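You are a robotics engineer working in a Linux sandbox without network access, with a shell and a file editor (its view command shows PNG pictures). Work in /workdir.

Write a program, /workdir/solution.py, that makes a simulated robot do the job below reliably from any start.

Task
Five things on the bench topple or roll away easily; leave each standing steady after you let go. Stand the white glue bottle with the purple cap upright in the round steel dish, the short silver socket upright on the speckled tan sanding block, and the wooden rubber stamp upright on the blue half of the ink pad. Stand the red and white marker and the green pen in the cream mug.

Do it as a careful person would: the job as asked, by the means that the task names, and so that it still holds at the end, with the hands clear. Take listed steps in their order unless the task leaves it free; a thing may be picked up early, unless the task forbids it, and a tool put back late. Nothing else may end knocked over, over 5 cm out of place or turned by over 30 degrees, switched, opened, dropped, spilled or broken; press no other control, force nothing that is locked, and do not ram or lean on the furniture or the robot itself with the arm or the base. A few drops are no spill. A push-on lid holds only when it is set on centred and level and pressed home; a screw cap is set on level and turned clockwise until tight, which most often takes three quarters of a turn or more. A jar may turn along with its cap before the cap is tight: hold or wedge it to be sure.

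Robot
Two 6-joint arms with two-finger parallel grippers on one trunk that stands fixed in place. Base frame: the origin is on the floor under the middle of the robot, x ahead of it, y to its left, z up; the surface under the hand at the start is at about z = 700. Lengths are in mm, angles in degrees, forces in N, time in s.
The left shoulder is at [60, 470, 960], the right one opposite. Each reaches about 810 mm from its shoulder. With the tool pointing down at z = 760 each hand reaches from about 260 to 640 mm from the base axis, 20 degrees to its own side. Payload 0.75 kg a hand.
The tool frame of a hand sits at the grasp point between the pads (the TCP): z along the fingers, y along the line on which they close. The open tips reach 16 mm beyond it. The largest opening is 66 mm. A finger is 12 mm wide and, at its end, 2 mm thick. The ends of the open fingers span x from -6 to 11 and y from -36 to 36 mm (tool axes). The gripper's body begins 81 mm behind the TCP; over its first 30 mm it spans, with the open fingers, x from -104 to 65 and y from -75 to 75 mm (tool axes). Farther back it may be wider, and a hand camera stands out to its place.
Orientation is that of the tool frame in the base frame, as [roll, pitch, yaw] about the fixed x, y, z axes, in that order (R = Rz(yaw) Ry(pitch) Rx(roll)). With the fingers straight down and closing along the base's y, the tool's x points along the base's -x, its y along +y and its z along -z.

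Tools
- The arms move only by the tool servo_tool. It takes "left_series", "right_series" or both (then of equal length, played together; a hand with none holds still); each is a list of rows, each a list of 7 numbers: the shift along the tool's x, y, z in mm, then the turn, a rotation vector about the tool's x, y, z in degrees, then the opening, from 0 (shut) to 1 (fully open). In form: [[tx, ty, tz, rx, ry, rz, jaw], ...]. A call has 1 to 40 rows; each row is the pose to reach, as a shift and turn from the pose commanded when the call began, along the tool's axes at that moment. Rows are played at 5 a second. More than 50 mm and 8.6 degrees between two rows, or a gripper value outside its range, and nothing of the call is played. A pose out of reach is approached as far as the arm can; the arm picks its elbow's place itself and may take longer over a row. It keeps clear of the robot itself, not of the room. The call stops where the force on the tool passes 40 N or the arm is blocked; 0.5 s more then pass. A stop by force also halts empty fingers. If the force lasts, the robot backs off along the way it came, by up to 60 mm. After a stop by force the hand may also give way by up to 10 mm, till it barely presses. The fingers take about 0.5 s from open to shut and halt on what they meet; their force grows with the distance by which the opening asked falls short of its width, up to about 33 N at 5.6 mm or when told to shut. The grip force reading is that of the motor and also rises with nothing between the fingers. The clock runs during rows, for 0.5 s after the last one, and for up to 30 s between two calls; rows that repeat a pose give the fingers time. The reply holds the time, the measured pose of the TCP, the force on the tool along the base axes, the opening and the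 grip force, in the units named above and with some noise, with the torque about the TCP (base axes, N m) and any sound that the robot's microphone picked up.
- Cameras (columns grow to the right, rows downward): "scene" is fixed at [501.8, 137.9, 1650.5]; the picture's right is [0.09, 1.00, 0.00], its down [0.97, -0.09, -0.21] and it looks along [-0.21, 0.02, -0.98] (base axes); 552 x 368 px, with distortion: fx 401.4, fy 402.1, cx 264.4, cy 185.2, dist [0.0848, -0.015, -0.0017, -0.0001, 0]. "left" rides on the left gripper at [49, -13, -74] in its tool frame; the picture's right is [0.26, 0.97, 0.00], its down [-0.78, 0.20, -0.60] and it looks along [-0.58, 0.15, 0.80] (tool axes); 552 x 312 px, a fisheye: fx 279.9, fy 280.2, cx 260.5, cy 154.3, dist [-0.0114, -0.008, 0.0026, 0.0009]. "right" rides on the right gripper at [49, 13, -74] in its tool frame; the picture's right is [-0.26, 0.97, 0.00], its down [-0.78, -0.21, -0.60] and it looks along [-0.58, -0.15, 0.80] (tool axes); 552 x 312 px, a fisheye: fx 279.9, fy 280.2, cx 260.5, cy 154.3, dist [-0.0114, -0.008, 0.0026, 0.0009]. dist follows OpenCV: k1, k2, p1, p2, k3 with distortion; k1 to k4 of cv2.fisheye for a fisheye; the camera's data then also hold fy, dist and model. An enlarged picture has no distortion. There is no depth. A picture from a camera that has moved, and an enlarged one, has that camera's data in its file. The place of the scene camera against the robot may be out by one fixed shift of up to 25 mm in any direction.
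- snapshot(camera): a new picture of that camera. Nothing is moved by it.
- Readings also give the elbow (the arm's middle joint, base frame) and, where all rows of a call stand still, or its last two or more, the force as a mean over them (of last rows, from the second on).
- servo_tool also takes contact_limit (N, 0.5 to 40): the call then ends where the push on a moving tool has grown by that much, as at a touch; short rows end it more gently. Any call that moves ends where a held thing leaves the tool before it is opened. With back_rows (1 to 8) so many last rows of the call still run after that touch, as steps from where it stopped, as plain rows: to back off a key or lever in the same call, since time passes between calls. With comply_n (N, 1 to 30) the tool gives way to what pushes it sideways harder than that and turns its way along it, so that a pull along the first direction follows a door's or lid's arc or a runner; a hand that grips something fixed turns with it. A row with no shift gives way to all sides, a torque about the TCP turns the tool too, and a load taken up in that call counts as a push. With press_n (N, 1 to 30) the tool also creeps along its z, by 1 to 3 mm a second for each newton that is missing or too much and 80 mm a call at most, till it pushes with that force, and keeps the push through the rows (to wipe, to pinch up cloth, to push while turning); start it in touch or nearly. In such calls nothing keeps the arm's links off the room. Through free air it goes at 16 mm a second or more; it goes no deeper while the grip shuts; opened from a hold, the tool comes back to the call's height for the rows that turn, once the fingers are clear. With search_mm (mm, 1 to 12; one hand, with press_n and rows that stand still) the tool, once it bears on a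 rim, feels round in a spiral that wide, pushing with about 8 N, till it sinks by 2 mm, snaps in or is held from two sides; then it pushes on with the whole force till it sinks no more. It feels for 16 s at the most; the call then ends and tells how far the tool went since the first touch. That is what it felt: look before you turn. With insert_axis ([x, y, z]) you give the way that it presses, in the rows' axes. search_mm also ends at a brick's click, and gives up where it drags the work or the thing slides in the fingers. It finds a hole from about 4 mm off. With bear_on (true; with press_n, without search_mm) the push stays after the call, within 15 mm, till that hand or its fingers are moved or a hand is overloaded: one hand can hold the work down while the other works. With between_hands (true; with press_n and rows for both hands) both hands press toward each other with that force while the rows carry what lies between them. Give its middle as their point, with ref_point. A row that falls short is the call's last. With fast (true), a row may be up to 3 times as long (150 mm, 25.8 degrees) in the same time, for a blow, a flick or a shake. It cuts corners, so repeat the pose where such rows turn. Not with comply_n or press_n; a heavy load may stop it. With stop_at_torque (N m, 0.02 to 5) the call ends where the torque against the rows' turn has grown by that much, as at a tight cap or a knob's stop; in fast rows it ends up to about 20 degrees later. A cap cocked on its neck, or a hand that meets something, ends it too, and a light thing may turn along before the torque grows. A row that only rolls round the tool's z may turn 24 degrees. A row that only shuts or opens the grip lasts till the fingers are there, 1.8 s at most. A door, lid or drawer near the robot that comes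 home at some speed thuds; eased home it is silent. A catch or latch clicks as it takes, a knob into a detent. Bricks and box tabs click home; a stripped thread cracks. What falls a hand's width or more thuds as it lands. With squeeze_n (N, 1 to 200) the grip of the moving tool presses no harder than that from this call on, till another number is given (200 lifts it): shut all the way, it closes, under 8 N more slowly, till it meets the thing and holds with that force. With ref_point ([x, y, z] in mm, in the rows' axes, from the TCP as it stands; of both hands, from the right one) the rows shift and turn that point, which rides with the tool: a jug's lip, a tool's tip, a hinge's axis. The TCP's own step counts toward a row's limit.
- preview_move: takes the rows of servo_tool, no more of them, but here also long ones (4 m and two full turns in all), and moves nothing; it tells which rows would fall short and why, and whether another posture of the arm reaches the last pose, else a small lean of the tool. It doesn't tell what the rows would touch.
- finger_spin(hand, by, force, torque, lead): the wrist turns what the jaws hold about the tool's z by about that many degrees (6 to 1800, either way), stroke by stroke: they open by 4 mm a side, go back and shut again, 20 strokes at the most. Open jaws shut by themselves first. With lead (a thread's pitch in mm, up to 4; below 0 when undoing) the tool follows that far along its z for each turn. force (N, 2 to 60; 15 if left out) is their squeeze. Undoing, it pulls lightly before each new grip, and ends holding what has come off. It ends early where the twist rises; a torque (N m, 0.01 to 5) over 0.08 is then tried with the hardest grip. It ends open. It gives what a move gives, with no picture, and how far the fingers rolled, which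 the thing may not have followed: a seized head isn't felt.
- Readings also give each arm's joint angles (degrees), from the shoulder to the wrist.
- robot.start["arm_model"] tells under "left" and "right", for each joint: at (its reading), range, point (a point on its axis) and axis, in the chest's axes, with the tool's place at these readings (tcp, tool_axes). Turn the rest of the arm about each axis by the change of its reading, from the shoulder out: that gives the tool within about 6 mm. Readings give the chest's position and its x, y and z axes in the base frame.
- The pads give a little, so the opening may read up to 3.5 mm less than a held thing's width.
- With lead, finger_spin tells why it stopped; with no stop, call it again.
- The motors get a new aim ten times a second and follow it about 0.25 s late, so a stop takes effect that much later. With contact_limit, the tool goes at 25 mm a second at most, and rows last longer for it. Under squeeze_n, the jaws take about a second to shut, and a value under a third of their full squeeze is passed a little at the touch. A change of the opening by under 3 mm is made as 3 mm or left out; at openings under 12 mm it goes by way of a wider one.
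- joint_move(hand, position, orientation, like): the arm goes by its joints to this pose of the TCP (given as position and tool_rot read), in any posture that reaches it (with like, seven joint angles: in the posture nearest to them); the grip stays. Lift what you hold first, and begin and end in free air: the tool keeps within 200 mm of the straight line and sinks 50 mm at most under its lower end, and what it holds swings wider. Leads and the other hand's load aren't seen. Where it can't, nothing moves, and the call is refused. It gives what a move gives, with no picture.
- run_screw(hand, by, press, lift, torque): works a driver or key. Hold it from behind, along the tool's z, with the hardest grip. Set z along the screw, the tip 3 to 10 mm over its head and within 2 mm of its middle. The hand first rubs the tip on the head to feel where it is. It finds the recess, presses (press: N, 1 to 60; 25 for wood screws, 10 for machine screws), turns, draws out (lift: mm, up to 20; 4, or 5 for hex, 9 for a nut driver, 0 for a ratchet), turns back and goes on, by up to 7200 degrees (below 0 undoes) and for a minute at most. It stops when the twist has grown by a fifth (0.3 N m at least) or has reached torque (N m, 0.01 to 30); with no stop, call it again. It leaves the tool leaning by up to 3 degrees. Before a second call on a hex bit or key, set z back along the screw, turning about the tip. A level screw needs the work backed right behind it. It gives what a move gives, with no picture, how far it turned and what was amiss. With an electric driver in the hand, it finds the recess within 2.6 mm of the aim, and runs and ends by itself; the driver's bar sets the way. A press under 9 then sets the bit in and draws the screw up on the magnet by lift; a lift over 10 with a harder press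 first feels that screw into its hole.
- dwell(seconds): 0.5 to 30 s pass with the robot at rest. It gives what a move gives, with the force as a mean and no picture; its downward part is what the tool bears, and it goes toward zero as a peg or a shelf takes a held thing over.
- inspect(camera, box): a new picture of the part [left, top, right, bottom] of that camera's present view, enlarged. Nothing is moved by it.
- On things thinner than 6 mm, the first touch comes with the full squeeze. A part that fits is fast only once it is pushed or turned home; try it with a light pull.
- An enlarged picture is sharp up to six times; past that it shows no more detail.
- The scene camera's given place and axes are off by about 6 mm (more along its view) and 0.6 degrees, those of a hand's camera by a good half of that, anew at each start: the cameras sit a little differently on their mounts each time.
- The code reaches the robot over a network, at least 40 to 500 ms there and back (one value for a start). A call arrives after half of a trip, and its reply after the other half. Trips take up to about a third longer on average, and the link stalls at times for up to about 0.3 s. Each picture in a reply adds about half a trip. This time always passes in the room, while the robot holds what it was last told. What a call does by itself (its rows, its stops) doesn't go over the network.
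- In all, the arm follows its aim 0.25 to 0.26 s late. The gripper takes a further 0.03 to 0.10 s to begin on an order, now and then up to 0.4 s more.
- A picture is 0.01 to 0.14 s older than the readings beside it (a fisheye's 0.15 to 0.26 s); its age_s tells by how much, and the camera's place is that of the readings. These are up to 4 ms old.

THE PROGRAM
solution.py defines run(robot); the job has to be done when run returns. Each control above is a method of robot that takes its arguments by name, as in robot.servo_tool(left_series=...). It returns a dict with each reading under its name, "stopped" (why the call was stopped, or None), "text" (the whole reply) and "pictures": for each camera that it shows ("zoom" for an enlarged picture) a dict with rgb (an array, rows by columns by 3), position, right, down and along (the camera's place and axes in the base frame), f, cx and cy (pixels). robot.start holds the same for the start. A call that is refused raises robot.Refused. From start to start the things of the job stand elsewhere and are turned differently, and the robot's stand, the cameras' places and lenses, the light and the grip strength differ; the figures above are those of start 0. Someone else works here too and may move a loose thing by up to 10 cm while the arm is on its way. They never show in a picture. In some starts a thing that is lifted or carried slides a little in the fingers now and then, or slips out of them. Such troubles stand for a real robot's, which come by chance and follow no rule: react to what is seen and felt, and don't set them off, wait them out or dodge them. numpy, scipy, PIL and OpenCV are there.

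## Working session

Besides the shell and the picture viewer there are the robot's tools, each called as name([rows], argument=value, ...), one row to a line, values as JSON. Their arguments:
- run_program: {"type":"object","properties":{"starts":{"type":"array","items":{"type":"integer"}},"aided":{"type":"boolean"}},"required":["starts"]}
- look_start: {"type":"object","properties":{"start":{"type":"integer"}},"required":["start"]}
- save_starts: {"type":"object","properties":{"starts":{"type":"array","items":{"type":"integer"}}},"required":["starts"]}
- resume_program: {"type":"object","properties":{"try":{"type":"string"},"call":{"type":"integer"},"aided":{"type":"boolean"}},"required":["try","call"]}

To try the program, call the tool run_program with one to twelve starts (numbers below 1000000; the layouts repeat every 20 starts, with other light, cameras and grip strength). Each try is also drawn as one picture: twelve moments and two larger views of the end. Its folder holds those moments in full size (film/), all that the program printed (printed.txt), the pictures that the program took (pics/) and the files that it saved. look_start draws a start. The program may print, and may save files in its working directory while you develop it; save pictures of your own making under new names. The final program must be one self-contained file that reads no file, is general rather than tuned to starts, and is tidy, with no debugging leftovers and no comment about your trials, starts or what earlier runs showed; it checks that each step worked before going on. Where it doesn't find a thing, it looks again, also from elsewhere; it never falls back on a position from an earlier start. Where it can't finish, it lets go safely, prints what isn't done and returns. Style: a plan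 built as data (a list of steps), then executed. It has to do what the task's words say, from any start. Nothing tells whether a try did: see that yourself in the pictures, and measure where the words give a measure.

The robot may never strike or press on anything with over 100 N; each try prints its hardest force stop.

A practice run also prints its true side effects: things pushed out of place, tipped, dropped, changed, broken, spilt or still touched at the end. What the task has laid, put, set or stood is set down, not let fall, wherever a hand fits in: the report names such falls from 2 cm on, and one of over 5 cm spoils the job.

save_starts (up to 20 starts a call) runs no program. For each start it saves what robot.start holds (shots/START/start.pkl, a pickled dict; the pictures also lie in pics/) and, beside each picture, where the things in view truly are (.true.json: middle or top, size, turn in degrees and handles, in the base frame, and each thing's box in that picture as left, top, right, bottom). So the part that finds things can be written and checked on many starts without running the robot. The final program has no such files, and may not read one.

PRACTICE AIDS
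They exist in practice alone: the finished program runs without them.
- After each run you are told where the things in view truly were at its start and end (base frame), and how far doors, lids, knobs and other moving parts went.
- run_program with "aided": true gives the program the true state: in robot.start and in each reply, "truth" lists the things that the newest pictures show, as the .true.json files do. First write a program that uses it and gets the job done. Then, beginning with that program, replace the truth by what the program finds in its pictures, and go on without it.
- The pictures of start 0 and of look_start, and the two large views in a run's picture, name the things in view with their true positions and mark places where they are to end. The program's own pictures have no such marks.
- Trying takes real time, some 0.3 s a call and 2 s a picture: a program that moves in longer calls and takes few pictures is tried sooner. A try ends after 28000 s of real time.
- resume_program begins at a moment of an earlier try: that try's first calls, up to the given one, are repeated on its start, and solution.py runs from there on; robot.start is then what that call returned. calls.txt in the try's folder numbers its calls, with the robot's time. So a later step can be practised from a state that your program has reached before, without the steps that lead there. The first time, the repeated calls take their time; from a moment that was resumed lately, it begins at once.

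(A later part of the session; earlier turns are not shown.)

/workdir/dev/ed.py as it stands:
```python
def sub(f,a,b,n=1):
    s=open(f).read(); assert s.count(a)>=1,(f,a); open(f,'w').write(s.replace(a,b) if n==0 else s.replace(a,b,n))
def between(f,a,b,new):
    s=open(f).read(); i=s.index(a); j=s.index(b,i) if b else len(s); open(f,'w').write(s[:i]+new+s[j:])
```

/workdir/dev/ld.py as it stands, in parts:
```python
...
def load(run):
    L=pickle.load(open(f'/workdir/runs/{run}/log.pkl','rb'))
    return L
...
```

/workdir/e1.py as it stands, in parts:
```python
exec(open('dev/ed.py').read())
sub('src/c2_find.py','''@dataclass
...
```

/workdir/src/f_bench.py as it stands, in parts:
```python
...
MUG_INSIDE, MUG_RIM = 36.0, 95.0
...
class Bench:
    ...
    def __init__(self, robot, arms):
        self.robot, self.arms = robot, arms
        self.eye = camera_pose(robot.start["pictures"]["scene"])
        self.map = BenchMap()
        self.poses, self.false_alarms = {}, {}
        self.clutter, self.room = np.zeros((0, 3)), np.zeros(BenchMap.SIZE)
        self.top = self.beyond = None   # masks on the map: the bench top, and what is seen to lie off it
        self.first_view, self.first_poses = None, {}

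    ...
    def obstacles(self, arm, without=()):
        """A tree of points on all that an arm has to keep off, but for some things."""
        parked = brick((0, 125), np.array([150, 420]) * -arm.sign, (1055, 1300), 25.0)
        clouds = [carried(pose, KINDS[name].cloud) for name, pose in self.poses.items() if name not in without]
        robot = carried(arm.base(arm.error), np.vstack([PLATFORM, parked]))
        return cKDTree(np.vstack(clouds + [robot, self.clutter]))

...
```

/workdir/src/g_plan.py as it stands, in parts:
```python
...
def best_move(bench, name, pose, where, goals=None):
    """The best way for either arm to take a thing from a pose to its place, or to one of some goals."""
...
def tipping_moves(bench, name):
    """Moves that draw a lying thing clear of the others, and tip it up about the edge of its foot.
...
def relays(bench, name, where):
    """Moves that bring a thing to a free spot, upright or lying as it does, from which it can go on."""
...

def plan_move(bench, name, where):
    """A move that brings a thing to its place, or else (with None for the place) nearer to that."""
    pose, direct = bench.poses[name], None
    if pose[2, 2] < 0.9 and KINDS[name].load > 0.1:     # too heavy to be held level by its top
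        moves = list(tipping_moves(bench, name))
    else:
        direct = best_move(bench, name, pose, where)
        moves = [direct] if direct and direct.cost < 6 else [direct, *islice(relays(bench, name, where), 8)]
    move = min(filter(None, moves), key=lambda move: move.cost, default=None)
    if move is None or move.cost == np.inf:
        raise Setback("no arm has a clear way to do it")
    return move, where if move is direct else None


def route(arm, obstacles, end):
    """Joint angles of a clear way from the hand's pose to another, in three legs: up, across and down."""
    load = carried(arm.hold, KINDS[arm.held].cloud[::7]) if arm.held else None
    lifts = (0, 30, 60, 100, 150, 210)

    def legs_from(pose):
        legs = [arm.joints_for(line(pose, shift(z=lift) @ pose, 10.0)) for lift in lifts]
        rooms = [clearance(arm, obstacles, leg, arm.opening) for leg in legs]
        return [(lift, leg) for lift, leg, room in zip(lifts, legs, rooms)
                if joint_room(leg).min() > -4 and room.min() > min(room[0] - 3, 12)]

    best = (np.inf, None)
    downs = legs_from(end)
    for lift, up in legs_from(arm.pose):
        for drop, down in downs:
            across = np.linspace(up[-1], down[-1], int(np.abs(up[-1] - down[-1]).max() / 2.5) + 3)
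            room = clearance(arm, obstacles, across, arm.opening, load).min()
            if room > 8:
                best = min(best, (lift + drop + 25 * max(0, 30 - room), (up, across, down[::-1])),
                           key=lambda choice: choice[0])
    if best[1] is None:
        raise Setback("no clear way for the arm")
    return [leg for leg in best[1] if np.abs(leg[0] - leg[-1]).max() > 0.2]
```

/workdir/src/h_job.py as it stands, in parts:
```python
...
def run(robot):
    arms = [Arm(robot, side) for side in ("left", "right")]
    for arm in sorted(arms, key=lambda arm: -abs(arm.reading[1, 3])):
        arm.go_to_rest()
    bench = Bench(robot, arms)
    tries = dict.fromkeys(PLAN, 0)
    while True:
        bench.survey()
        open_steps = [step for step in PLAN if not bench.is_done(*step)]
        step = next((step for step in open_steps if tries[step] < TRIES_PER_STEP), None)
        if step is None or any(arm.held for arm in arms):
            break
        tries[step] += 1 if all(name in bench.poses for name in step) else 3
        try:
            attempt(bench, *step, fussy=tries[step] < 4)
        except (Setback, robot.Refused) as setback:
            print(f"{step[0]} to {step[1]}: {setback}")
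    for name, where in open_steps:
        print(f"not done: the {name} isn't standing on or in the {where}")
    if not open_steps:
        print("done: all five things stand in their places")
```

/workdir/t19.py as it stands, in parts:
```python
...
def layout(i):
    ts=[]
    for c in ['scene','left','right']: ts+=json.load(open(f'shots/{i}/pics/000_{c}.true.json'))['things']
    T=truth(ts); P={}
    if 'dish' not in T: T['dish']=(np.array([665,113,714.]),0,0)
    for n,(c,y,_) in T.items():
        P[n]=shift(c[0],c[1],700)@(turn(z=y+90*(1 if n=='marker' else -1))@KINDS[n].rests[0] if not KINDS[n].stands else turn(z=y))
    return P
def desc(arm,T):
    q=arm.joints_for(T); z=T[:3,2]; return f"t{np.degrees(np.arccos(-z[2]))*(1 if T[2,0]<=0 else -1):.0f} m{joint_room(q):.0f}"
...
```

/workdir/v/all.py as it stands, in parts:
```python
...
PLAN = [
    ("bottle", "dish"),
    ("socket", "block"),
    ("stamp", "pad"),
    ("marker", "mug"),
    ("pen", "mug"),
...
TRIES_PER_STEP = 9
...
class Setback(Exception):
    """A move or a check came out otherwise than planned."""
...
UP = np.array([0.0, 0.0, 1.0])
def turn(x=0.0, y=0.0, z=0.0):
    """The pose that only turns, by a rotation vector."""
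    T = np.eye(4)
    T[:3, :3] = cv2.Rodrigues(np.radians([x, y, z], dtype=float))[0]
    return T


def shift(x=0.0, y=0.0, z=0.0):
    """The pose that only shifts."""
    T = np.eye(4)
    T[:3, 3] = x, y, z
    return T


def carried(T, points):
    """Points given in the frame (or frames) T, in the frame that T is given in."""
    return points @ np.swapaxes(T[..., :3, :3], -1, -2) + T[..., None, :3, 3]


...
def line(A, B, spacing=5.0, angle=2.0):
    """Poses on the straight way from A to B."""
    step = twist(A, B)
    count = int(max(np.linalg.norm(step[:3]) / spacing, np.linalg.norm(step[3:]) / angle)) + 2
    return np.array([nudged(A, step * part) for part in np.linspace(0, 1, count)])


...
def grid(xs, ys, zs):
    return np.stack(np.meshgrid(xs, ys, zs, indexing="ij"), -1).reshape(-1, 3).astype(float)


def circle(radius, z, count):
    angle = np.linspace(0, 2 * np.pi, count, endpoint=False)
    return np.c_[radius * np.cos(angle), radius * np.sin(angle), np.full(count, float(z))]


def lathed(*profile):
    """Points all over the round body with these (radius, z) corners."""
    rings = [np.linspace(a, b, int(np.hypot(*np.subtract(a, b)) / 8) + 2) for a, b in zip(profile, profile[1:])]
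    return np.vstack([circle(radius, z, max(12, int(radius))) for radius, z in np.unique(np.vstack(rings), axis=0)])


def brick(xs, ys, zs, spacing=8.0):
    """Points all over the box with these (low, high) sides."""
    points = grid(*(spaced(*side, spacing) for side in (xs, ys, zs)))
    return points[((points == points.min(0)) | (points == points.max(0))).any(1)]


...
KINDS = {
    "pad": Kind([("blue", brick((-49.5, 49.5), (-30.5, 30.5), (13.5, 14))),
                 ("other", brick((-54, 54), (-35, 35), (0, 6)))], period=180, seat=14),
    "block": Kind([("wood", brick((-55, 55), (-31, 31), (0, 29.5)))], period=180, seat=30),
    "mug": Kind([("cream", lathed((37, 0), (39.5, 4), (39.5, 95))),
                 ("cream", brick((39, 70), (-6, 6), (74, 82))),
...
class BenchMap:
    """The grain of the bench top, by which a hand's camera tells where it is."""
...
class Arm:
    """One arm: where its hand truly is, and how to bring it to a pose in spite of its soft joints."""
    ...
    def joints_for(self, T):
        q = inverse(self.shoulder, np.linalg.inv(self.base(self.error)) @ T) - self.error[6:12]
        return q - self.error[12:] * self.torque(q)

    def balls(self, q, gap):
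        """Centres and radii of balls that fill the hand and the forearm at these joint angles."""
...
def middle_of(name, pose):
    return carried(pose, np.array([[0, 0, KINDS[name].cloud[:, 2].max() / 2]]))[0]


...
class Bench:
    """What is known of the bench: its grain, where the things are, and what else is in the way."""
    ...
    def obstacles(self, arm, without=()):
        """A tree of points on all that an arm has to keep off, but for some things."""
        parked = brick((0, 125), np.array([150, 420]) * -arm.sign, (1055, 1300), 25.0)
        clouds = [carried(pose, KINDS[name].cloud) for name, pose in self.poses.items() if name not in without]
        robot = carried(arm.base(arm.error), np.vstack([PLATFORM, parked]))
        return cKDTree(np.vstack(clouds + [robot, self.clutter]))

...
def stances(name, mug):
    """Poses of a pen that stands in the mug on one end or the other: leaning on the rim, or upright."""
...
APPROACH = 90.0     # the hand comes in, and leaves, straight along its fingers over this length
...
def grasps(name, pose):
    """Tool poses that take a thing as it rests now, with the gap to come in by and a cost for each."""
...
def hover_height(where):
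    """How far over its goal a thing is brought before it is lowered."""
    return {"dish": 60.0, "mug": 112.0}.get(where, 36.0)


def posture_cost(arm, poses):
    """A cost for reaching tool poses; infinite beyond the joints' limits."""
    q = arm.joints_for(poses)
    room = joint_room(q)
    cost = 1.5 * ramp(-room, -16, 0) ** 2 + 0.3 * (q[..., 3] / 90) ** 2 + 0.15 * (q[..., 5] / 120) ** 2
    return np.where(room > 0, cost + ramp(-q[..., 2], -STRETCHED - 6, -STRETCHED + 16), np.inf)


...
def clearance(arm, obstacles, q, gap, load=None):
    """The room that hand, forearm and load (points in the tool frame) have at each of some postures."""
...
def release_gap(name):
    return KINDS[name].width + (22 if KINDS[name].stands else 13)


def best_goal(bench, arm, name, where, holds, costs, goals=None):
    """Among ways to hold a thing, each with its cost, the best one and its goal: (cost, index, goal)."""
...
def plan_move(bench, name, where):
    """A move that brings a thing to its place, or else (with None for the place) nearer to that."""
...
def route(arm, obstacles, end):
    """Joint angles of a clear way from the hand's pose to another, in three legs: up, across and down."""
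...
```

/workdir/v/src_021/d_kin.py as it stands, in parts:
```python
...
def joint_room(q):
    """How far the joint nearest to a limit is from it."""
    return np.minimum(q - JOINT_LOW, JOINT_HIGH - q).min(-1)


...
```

```bash
cd /workdir; cat > t81.py <<'E'
exec(open('t19.py').read().split("if __name__")[0])
Ls=[layout(i) for i in range(20)]
def frame(i):
    if i==5: return shift(665,113,700)@turn(z=45)
    d={13:(550,10),19:(550,-190)}.get(i,Ls[i]['dish'][:2,3]); return shift(*d,700)
rel=[{n:(np.linalg.inv(frame(i))@shift(*middle_of(n,p)))[:2,3] for n,p in Ls[i].items()} for i in range(20)]
def synth(seed):
    r=np.random.default_rng(seed); i=r.integers(20); F=frame(i); P={}; pts=[carried(F,lathed((45,0),(45,270))+(30,-220,0))]; clutter=[carried(F,lathed((52,0),(52,275),(1,275))+(30,-220,0))]
    for n in('dish','block','mug','pad','bottle','stamp','socket','marker','pen'):
        for _ in range(300):
            j=r.integers(20); fixed=n in('dish','block') and r.random()<.85
            xy=rel[0][n] if fixed else rel[j][n]+r.normal(0,18,2)
            T=F@shift(*xy)@turn(z=-90 if fixed else r.uniform(0,360))@KINDS[n].rests[0]; c=carried(T,KINDS[n].cloud)
            if n=='pad': lid=carried(T,brick((-54,54),(37,107),(6,12))); c=np.vstack([c,lid])
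            if middle_of(n,T)[0]>228 and c[:,0].min()>180 and cKDTree(np.vstack(pts)[:,:2]).query(c[:,:2])[0].min()>(10 if fixed else 14): break
        else: return synth(seed+100000)
        P[n]=T; pts.append(c)
        if n=='pad': clutter.append(lid)
    return i,P,np.vstack(clutter),F
def setup(seed):
    i,P,cl,F=synth(seed)
    class R: start=pickle.load(open(f'shots/{i}/start.pkl','rb'))
    arms=[Arm(R,h) for h in ('left','right')]; B=Bench(R,arms); B.poses=P; B.clutter=cl
    g=grid(range(800),range(1500),[0]); g[:,:2]+=BenchMap.LOW; loc=carried(np.linalg.inv(F),g)
    top=((loc[:,0]>(-345 if i==5 else 195-F[0,3]))&(loc[:,0]<250)&(loc[:,1]>-260)&(loc[:,1]<600)).reshape(800,1500).astype(np.uint8)
    for c in cl: cv2.circle(top,(int(c[1]-BenchMap.LOW[1]),int(c[0]-BenchMap.LOW[0])),6,0,-1)
    B.room=cv2.distanceTransform(top,cv2.DIST_L2,5); return i,B
if __name__=='__main__':
  for seed in range(int(sys.argv[1]),int(sys.argv[2])):
    i,B=setup(seed); o=[]; t=time.time(); todo=list(PLAN); tries=dict.fromkeys(PLAN,0)
    while todo:
        name,where=step=todo[0]; tries[step]+=1
        if tries[step]>3: o.append(name+' LOOP'); todo.pop(0); continue
        try: m,w=plan_move(B,name,where)
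        except Setback as e: o.append(f'{name} FAIL'); todo.pop(0); continue
        a=m.arm; g=B.poses[name]@np.linalg.inv(m.hold); p=m.goal@np.linalg.inv(m.hold); r=''; stage=0
        try:
            a.reading=a.rest; a.held=None; a.opening=m.opening; route(a,B.obstacles(a),g@shift(z=-APPROACH)); stage=1
            a.reading=shift(z=14)@g; a.held=name; a.hold=m.hold; B.poses.pop(name); a.opening=0; legs=route(a,B.obstacles(a),shift(z=hover_height(w))@p); stage=2
            a.held=None; B.poses[name]=m.goal; a.opening=release_gap(name); a.reading=p@shift(z=-APPROACH); route(a,B.obstacles(a),a.rest)
        except Setback as e: r=' NOROUTE%d'%stage
        a.held=None; B.poses[name]=m.goal
        if w=='mug': B.poses[name]=max([s for s in stances(name,B.poses['mug']) if abs(s[2,2])<.99],key=lambda p:p[:3,2]@m.goal[:3,2])
        o.append(f"{name[:3]} {m.cost:.1f}{r}{'' if w else ' RELAY'}")
        if w: todo.pop(0)
    print(seed,i,'|'.join(o),round(time.time()-t),flush=True)
E
export OMP_NUM_THREADS=1 OPENBLAS_NUM_THREADS=1; (timeout 560 python3 t81.py 0 100 > v/syn0.txt 2>&1 & timeout 560 python3 t81.py 100 200 > v/syn1.txt 2>&1; wait); cat v/syn?.txt | wc -l; grep -h -E "FAIL|LOOP|NOROUTE|Error" v/syn?.txt; grep -c RELAY v/syn?.txt
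```

```text
192
7 18 bot 0.0|soc 1.2|sta 1.6|mar 2.3|pen FAIL 14
33 17 bot 0.1|socket FAIL|sta 3.5|mar 3.7|pen 4.4 6
46 10 bot 0.1|soc 0.5|stamp FAIL|mar 2.2|pen 3.3 4
55 19 bot 0.3|socket FAIL|sta 0.9|mar 2.0|pen 6.0 9
56 7 bot 0.1|soc 2.3|stamp FAIL|mar 1.9|pen 5.1 4
58 10 bot 0.0|socket FAIL|sta 1.4|mar 3.2|pen 2.8 5
70 12 bot 0.1|soc 1.9|stamp FAIL|mar 1.6|pen 3.0 4
72 19 bot 0.2|socket FAIL|sta 0.5|mar 1.9|pen 3.5 4
105 5 bot 4.6 RELAY|bot 2.9|socket FAIL|sta 0.2|mar 1.6|pen 4.1 5
120 6 bot 0.6|soc 1.6|sta 0.0|mar 4.1|pen FAIL 10
129 11 bot 0.0|soc 0.5|sta 1.3|mar 3.8|pen 5.3 NOROUTE1 4
150 10 bot 0.0|soc 0.7|sta 1.1|mar 3.3|pen 5.3 NOROUTE1 4
185 5 bot 5.8 RELAY|bot 2.1|socket FAIL|sta 0.1|marker FAIL|pen 3.3 12
v/syn0.txt:12
v/syn1.txt:15
```

```bash
cd /workdir; cat > t82.py <<'E'
exec(open('t81.py').read().split("if __name__")[0].replace("exec(open('t19.py').read().split(\"","",0)) if False else None
src=open('t81.py').read(); exec(src[:src.rindex("if __name__=='__main__':")])
def gaps(P):
    o={}
    for n in('bottle','socket','stamp','marker','pen','pad','mug'):
        if n not in P: continue
        c=carried(P[n],KINDS[n].cloud)[:,:2]; o[n]=min((cKDTree(carried(p,KINDS[m].cloud)[:,:2]).query(c)[0].min(),m) for m,p in P.items() if m!=n)
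    return o
G=[gaps(P) for P in Ls]
for n in G[0]: print(n,sorted((round(g[n][0]),g[n][1][:3]) for g in G if n in g)[:7])
ims=[]
for seed in map(int,sys.argv[1:]):
    i,B=setup(seed); im=np.full((330,500,3),255,np.uint8); o=B.poses['mug'][:2,3]-(200,310)
    for n,p in B.poses.items():
        for _,pts in KINDS[n].parts: cv2.polylines(im,[cv2.convexHull(((carried(p,pts)[:,:2]-o)*.8).astype(np.int32)[:,::-1].copy())],True,(0,0,0),1)
        m=((middle_of(n,p)[:2]-o)*.8).astype(int); cv2.putText(im,n[:3],(m[1]-10,m[0]),0,.4,(255,0,0),1)
    for c in ((B.clutter[:,:2]-o)*.8).astype(int): cv2.circle(im,(c[1],c[0]),1,(0,0,200),-1)
    cv2.line(im,(0,int((182-o[0])*.8)),(500,int((182-o[0])*.8)),(0,150,0),1)
    cv2.putText(im,f"{seed} mug {B.poses['mug'][:2,3].astype(int)}",(3,325),0,.5,(0,0,0),1); cv2.rectangle(im,(0,0),(499,329),(150,150,150)); ims.append(im); print(seed,{n:(round(g[0]),g[1]) for n,g in gaps(B.poses).items() if g[0]<30})
while len(ims)%4: ims.append(ims[0]*0)
cv2.imwrite('v/m.png',np.vstack([np.hstack(ims[i:i+4]) for i in range(0,len(ims),4)]))
E
python3 t82.py 7 33 46 55 56 58 70 72 105 120 129 185
```

```text
bottle [(20, 'mar'), (22, 'mar'), (24, 'mar'), (28, 'mar'), (34, 'dis'), (38, 'dis'), (42, 'mar')]
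socket [(17, 'blo'), (23, 'mug'), (26, 'dis'), (26, 'mug'), (28, 'dis'), (29, 'dis'), (30, 'mar')]
stamp [(17, 'pad'), (27, 'blo'), (28, 'blo'), (30, 'pad'), (33, 'blo'), (39, 'blo'), (39, 'pad')]
marker [(20, 'bot'), (22, 'bot'), (24, 'bot'), (28, 'bot'), (30, 'dis'), (30, 'soc'), (31, 'pen')]
pen [(30, 'mug'), (31, 'mar'), (35, 'mar'), (39, 'mar'), (39, 'soc'), (40, 'mug'), (43, 'mar')]
pad [(14, 'mug'), (30, 'sta'), (33, 'mug'), (39, 'sta'), (47, 'pen'), (50, 'pen'), (51, 'pen')]
mug [(14, 'pad'), (23, 'soc'), (25, 'blo'), (25, 'blo'), (25, 'blo'), (25, 'blo'), (25, 'blo')]
7 {'socket': (26, 'dish'), 'stamp': (20, 'block')}
33 {'socket': (18, 'mug'), 'mug': (18, 'socket')}
46 {'pen': (30, 'pad'), 'pad': (30, 'pen')}
55 {'socket': (20, 'mug'), 'mug': (20, 'socket')}
56 {'socket': (25, 'block'), 'stamp': (23, 'block')}
58 {'socket': (16, 'block'), 'mug': (22, 'socket')}
70 {'socket': (28, 'mug'), 'stamp': (24, 'block'), 'marker': (17, 'pen'), 'pen': (17, 'marker'), 'mug': (28, 'socket')}
72 {'socket': (15, 'block'), 'stamp': (15, 'pen'), 'pen': (15, 'stamp')}
105 {'marker': (25, 'pen'), 'pen': (25, 'marker')}
120 {'socket': (20, 'marker'), 'marker': (20, 'socket'), 'pen': (16, 'mug'), 'mug': (16, 'pen')}
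129 {'bottle': (30, 'dish'), 'stamp': (24, 'pad'), 'pad': (24, 'stamp')}
185 {'socket': (26, 'mug'), 'stamp': (27, 'block'), 'marker': (17, 'mug'), 'mug': (17, 'marker')}
```

View /workdir/v/m.png

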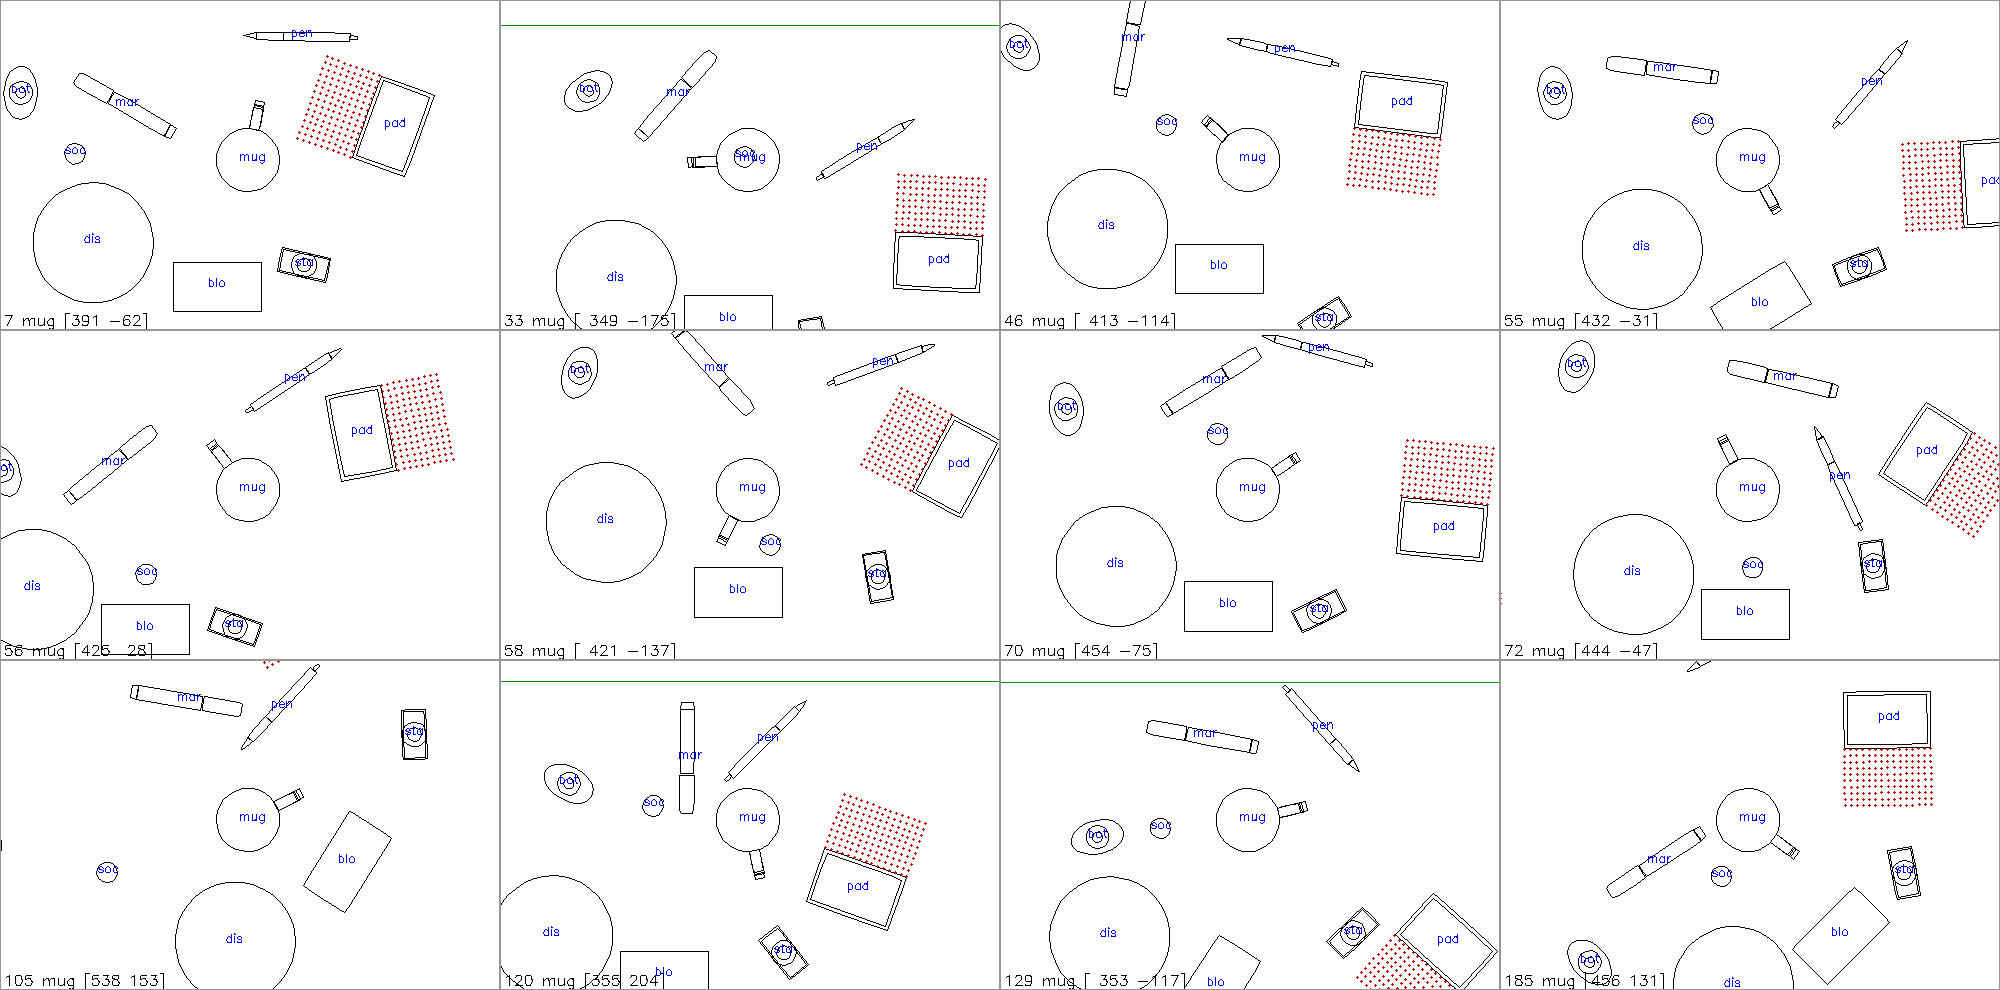

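```bash
cd /workdir; cat > dev/sy.py <<'E'
src=open('/workdir/t81.py').read(); exec(src[:src.rindex("if __name__=='__main__':")])
def upto(seed,name):
    i,B=setup(seed)
    for n,where in PLAN:
        if n==name: return B,where
        for _ in range(2):
            try: m,w=plan_move(B,n,where)
            except Setback: break
            B.poses[n]=m.goal
            if w=='mug': B.poses[n]=max([s for s in stances(n,B.poses['mug']) if abs(s[2,2])<.99],key=lambda p:p[:3,2]@m.goal[:3,2])
            if w: break
E
cat > t83.py <<'E'
exec(open('dev/sy.py').read())
for seed,name in [(46,'stamp'),(56,'stamp'),(70,'stamp'),(55,'socket'),(58,'socket'),(72,'socket'),(105,'socket'),(185,'socket'),(185,'marker'),(7,'pen'),(120,'pen')]:
    B,where=upto(seed,name); pose=B.poses[name]; tools,op,costs=grasps(name,pose); s=f'{seed} {name} {middle_of(name,pose)[:2].astype(int)} -> {B.poses[where][:2,3].astype(int)}'
    for arm in B.arms:
        pc=posture_cost(arm,tools); ok=np.isfinite(pc)
        if not ok.any(): s+=f' | {arm.side} unreachable {joint_room(arm.joints_for(tools)).max():.0f}'; continue
        ob=B.obstacles(arm,[name]); P=tools[ok]
        ways=np.array([P@shift(z=-b) for b in np.linspace(0,APPROACH,5)]+[shift(z=k*60)@P for k in(.33,.67,1)]); q=arm.joints_for(ways)
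        room=np.array([clearance(arm,ob,q[:,k],o).min() for k,o in enumerate(op[ok])]); jr=joint_room(q).min(0); good=(room>3)&(jr>-2)
        k=np.argmax(np.where(jr>-2,room,-99)); c,r=arm.balls(q[:,k],op[ok][k]); d,ix=ob.query(c); d=d-r; w=np.unravel_index(d.argmin(),d.shape)
        s+=f' | {arm.side} reach {ok.sum()} free {good.sum()} best room {room[k]:.0f} jr {jr[k]:.0f} way{w[0]} ball{w[1]} at {ob.data[ix[w]].astype(int)} {desc(arm,P[k])}'
        if good.any(): s+=' goal %.1f'%best_goal(B,arm,name,where,np.linalg.inv(P[good])@pose,np.zeros(good.sum()))[0]
    print(s)
E
python3 t83.py; cat src/d_kin.py
```

```text
46 stamp [613 -19] -> [344  76] | left unreachable -6 | right unreachable -1
56 stamp [596  11] -> [354 169] | left reach 2 free 0 best room 1 jr 0 way3 ball5 at [465  32 795] t64 m0 | right unreachable -2
70 stamp [605  13] -> [503 167] | left unreachable -0 | right unreachable -4
55 socket [387 -87] -> [614 -15] | left reach 15 free 0 best room -5 jr 2 way6 ball9 at [394 -42 779] t54 m2 | right reach 141 free 32 best room 22 jr 18 way0 ball10 at [397 -48 772] t14 m18 goal inf
58 socket [ 490 -110] -> [ 550 -150] | left unreachable -8 | right reach 102 free 0 best room -3 jr -0 way0 ball10 at [ 484 -163  774] t4 m1
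72 socket [541 -41] -> [600 -50] | left unreachable -4 | right reach 17 free 0 best room -12 jr 1 way1 ball11 at [483 -44 787] t24 m1
105 socket [603 -22] -> [590 277] | left unreachable -11 | right unreachable -4
185 socket [527  97] -> [601 247] | left reach 48 free 0 best room 2 jr 5 way0 ball14 at [493 117 795] t14 m5 | right unreachable -11
185 marker [509  16] -> [456 131] | left reach 32 free 0 best room -1 jr 3 way0 ball14 at [478  98 795] t18 m3 | right unreachable -3
7 pen [237   3] -> [391 -62] | left reach 71 free 0 best room -0 jr 14 way0 ball2 at [267  51 712] t20 m14 | right reach 64 free 0 best room -3 jr 1 way5 ball16 at [182  55 835] t10 m1
120 pen [255 226] -> [355 204] | left reach 65 free 0 best room 2 jr 28 way5 ball10 at [317 193 795] t20 m28 | right unreachable -35
# -------------------------------------------------------------------------------- kinematics

UPPER_ARM, FOREARM, HAND_LENGTH, ELBOW_OFFSET = 305.9, 300.0, 199.8, 11.23
JOINT_LOW = np.array([-150.0, -95.0, 46.0, -160.0, 12.0, -163.0])
JOINT_HIGH = np.array([150.0, 64.0, 160.0, 160.0, 118.0, 163.0])


def about(axis, angle):
    """Rotation matrices about the y (1) or the z (2) axis."""
    c, s = np.cos(np.radians(angle)), np.sin(np.radians(angle))
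    R = np.zeros(np.shape(angle) + (3, 3))
    i, j = (2, 0) if axis == 1 else (0, 1)
    R[..., axis, axis], R[..., i, i], R[..., j, j], R[..., j, i], R[..., i, j] = 1, c, c, s, -s
    return R


def forward(shoulder, q):
    """The tool's pose, and a point on each joint's axis and its direction, at joint angles q."""
    heading = about(2, q[..., 0])
    fore = heading @ about(1, q[..., 1] + q[..., 2])
    rolled = fore @ about(2, q[..., 3])
    R = rolled @ about(1, q[..., 4]) @ about(2, q[..., 5])
    elbow = shoulder + UPPER_ARM * (heading @ about(1, q[..., 1] + ELBOW_OFFSET))[..., 2]
    wrist = elbow + FOREARM * fore[..., 2]
    T = np.zeros(q.shape[:-1] + (4, 4))
    T[..., :3, :3], T[..., :3, 3], T[..., 3, 3] = R, wrist + HAND_LENGTH * R[..., 2], 1
    base = np.broadcast_to(shoulder, elbow.shape)
    points = np.stack([base, base, elbow, wrist, wrist, wrist], -2)
    axes = np.stack([heading[..., 2], heading[..., 1], heading[..., 1],
                     fore[..., 2], rolled[..., 1], R[..., 2]], -2)
    return T, points, axes


def inverse(shoulder, T):
    """Joint angles for tool poses, elbow up and wrist bent down; out of reach, the arm is straight."""
    d = T[..., :3, 3] - HAND_LENGTH * T[..., :3, 2] - shoulder
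    far = np.minimum(np.linalg.norm(d, axis=-1), UPPER_ARM + FOREARM)
    pitch = np.arctan2(np.hypot(d[..., 0], d[..., 1]), d[..., 2])

    def corner(a, b):
        return np.arccos(np.clip((a * a + far * far - b * b) / (2 * a * far), -1, 1))

    heading = np.degrees(np.arctan2(d[..., 1], d[..., 0]))
    upper = np.degrees(pitch - corner(UPPER_ARM, FOREARM)) - ELBOW_OFFSET
    fore = np.degrees(pitch + corner(FOREARM, UPPER_ARM))
    M = np.swapaxes(about(2, heading) @ about(1, fore), -1, -2) @ T[..., :3, :3]
    wrist = np.degrees([np.arctan2(M[..., 1, 2], M[..., 0, 2]), np.arccos(np.clip(M[..., 2, 2], -1, 1)),
                        np.arctan2(M[..., 2, 1], -M[..., 2, 0])])
    return np.stack([heading, upper, fore - upper, *wrist], -1)


def joint_room(q):
    """How far the joint nearest to a limit is from it."""
    return np.minimum(q - JOINT_LOW, JOINT_HIGH - q).min(-1)


def gravity(shoulder, q, load):
    """Roughly the torque (N m) that the arm's weight and a load (kg) put on each joint."""
    T, points, axes = forward(shoulder, q)
    tcp = T[..., :3, 3]
    torque = np.zeros(q.shape)
    for place, mass, joints in ((points[..., 2, :], 0.9, 2), (points[..., 3, :], 0.7, 3),
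                                (tcp - 120 * T[..., :3, 2], 0.7, 6), (tcp, load, 6)):
        moment = np.cross(place[..., None, :] - points, -UP) * mass * 9.81e-3
        torque[..., :joints] += (moment * axes).sum(-1)[..., :joints]
    return torque
```

```bash
cd /workdir; cat > t84.py <<'E'
exec(open('dev/sy.py').read())
for seed in (129,150):
    B,where=upto(seed,'pen'); m,w=plan_move(B,'pen',where); a=m.arm; g=B.poses['pen']@np.linalg.inv(m.hold); p=m.goal@np.linalg.inv(m.hold); B.poses.pop('pen'); ob=B.obstacles(a)
    a.held='pen'; a.hold=m.hold; a.opening=0; load=carried(a.hold,KINDS['pen'].cloud[::7]); lifts=(0,30,60,100,150,210); legs={}
    print(seed,a.side,g[:3,3],a.joints_for(g),p[:3,3],a.joints_for(p))
    for nm,T in(('up',shift(z=14)@g),('down',shift(z=112)@p)):
        for lift in lifts:
            leg=a.joints_for(line(T,shift(z=lift)@T,10.)); r=clearance(a,ob,leg,0); legs[nm,lift]=leg; print(' ',nm,lift,'jr %.0f room %.0f first %.0f'%(joint_room(leg).min(),r.min(),r[0]),leg[-1].round())
    for l in lifts: print([int(clearance(a,ob,np.linspace(legs['up',l][-1],legs['down',d][-1],60),0,load).min()) for d in lifts])
E
python3 t84.py
```

```text
129 left [277.29   7.6  717.61] [-48.78  56.57  79.66 -55.38  59.23 126.39] [ 371.95 -108.28  833.3 ] [-65.09  50.25  61.07  19.15  36.9  147.8 ]
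  up 0 jr 9 room 35 first 35 [-49.  55.  81. -55.  60. 125.]
  up 30 jr 9 room 35 first 35 [-49.  50.  82. -54.  61. 123.]
  up 60 jr 9 room 35 first 35 [-49.  47.  83. -52.  63. 120.]
  up 100 jr 9 room 35 first 35 [-49.  42.  83. -51.  66. 116.]
  up 150 jr 9 room 35 first 35 [-49.  37.  82. -49.  70. 111.]
  up 210 jr 9 room 35 first 35 [-49.  32.  78. -47.  76. 104.]
  down 0 jr 6 room 55 first 55 [-65.  43.  52.  14.  52. 154.]
  down 30 jr 1 room 55 first 55 [-65.  43.  47.  14.  57. 156.]
  down 60 jr -6 room 55 first 55 [-65.  44.  40.  13.  64. 158.]
  down 100 jr -22 room 55 first 55 [-65.  48.  24.  12.  75. 160.]
  down 150 jr -35 room 55 first 55 [-65.  50.  11.  11.  85. 162.]
  down 210 jr -35 room 55 first 55 [-65.  46.  11.  11.  90. 163.]
[-1, 0, -2, -4, -2, 7]
[0, 0, 1, 2, 7, 13]
[0, 0, 1, 9, 5, 3]
[0, 0, 2, 5, 4, 2]
[0, 1, 6, 23, 31, 31]
[0, 0, 16, 47, 55, 55]
150 left [312.82  74.43 718.31] [-45.22  46.26  94.72 -44.88  44.7  117.31] [372.53 -64.51 827.45] [-71.5   55.9   54.17  45.43  62.97  89.48]
  up 0 jr 20 room 17 first 17 [-45.  44.  95. -44.  46. 116.]
  up 30 jr 20 room 17 first 17 [-45.  40.  96. -42.  48. 113.]
  up 60 jr 20 room 17 first 17 [-45.  36.  96. -40.  51. 109.]
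  up 100 jr 20 room 17 first 17 [-45.  31.  96. -37.  55. 105.]
  up 150 jr 20 room 17 first 17 [-45.  26.  93. -34.  61. 100.]
  up 210 jr 20 room 17 first 17 [-45.  21.  89. -32.  69.  94.]
  down 0 jr 0 room 55 first 55 [-72.  49.  46.  41.  74. 101.]
  down 30 jr -5 room 55 first 55 [-72.  48.  41.  40.  78. 104.]
  down 60 jr -12 room 55 first 55 [-72.  49.  34.  40.  83. 109.]
  down 100 jr -35 room 55 first 55 [-72.  57.  11.  40.  95. 118.]
  down 150 jr -35 room 55 first 55 [-72.  53.  11.  40.  98. 121.]
  down 210 jr -35 room 55 first 55 [-72.  48.  11.  40. 102. 124.]
[-14, -14, -13, -15, -14, -14]
[-14, -13, -12, -12, -9, -5]
[-6, -4, -1, -4, 0, 3]
[0, 0, 1, 3, 15, 25]
[1, 7, 19, 33, 47, 55]
[6, 19, 33, 55, 55, 55]
```

```bash
cd /workdir; cat > e2.py <<'E'
exec(open('dev/ed.py').read())
sub('src/g_plan.py','''    def legs_from(pose):
        legs = [arm.joints_for(line(pose, shift(z=lift) @ pose, 10.0)) for lift in lifts]
''','''    def rise(pose, lift):
        straight = arm.joints_for(line(pose, shift(z=lift) @ pose, 10.0))
        by_shoulder = straight[0] - np.outer(np.linspace(0, lift / 11, len(straight)), np.eye(6)[1])
        return straight if joint_room(straight).min() > -4 else by_shoulder

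    def legs_from(pose):
        legs = [rise(pose, lift) for lift in lifts]
''')
between('src/g_plan.py','def plan_move(','def route(','''def plan_move(bench, name, where):
    """A move that brings a thing to its place, or else (with None for the place) nearer to that."""
    pose, direct = bench.poses[name], None
    for bench.leeway in 0, 5, 10, 15:
        if pose[2, 2] < 0.9 and KINDS[name].load > 0.1:     # too heavy to be held level by its top
            moves = list(tipping_moves(bench, name))
        else:
            direct = best_move(bench, name, pose, where)
            moves = [direct] if direct and direct.cost < 6 else [direct, *islice(relays(bench, name, where), 8)]
        move = min(filter(None, moves), key=lambda move: move.cost, default=None)
        if move and move.cost < np.inf:
            return move, where if move is direct else None
    raise Setback("no arm has a clear way to do it")


''')
sub('src/f_bench.py','''        self.top = self.beyond = None ''','''        self.leeway = 0                 # how far a hand that has no other way may nudge the mug
        self.top = self.beyond = None ''')
sub('src/f_bench.py','''        clouds = [carried(pose, KINDS[name].cloud) for name, pose in self.poses.items() if name not in without]
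''','''        slim = 1 - self.leeway / MUG_INSIDE * (1 - UP)
        clouds = [carried(pose, KINDS[name].cloud * (slim if name == "mug" else 1))
                  for name, pose in self.poses.items() if name not in without]
''')
sub('src/h_job.py','''        step = next((step for step in open_steps if tries[step] < TRIES_PER_STEP), None)
        if step is None or any(arm.held for arm in arms):
''','''        step = min(open_steps, key=lambda step: tries[step] // 3, default=None)     # one that is stuck waits
        if step is None or tries[step] >= TRIES_PER_STEP or any(arm.held for arm in arms):
''')
sub('t81.py','''            if middle_of(n,T)[0]>228 and''','''            if min(np.linalg.norm(middle_of(n,T)[:2]-(60,s*470)) for s in(1,-1))>(705 if n=='dish' else 688) or any(np.linalg.norm((middle_of(n,T)-P[k][:3,3])[:2])<r_ for k,r_ in(('mug',45),('dish',78),('pad',45),('block',40)) if k in P): continue
            if middle_of(n,T)[0]>228 and''')
sub('t81.py','''{r}{'' if w else ' RELAY'}''','''{r}{' LEE%d'%B.leeway if B.leeway else ''}{'' if w else ' RELAY'}''')
E
python3 e2.py; export OMP_NUM_THREADS=1 OPENBLAS_NUM_THREADS=1; (timeout 570 python3 t81.py 0 100 > v/syn0.txt 2>&1 & timeout 570 python3 t81.py 100 200 > v/syn1.txt 2>&1; wait); cat v/syn?.txt | wc -l; grep -h -E "FAIL|LOOP|NOROUTE|Error|LEE" v/syn?.txt; grep -c RELAY v/syn?.txt
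```

```text
190
7 18 bot 0.0|soc 1.2|sta 1.6|mar 2.3|pen 7.3 LEE15 47
58 10 bot 0.0|soc 6.8 LEE10 RELAY|soc 0.7|sta 1.4|mar 3.2|pen 2.8 11
72 19 bot 0.2|socket FAIL|sta 0.5|mar 1.9|pen 3.5 6
120 6 bot 0.6|soc 1.6|sta 0.0|mar 4.1|pen 8.7 LEE5 17
v/syn0.txt:11
v/syn1.txt:13
```

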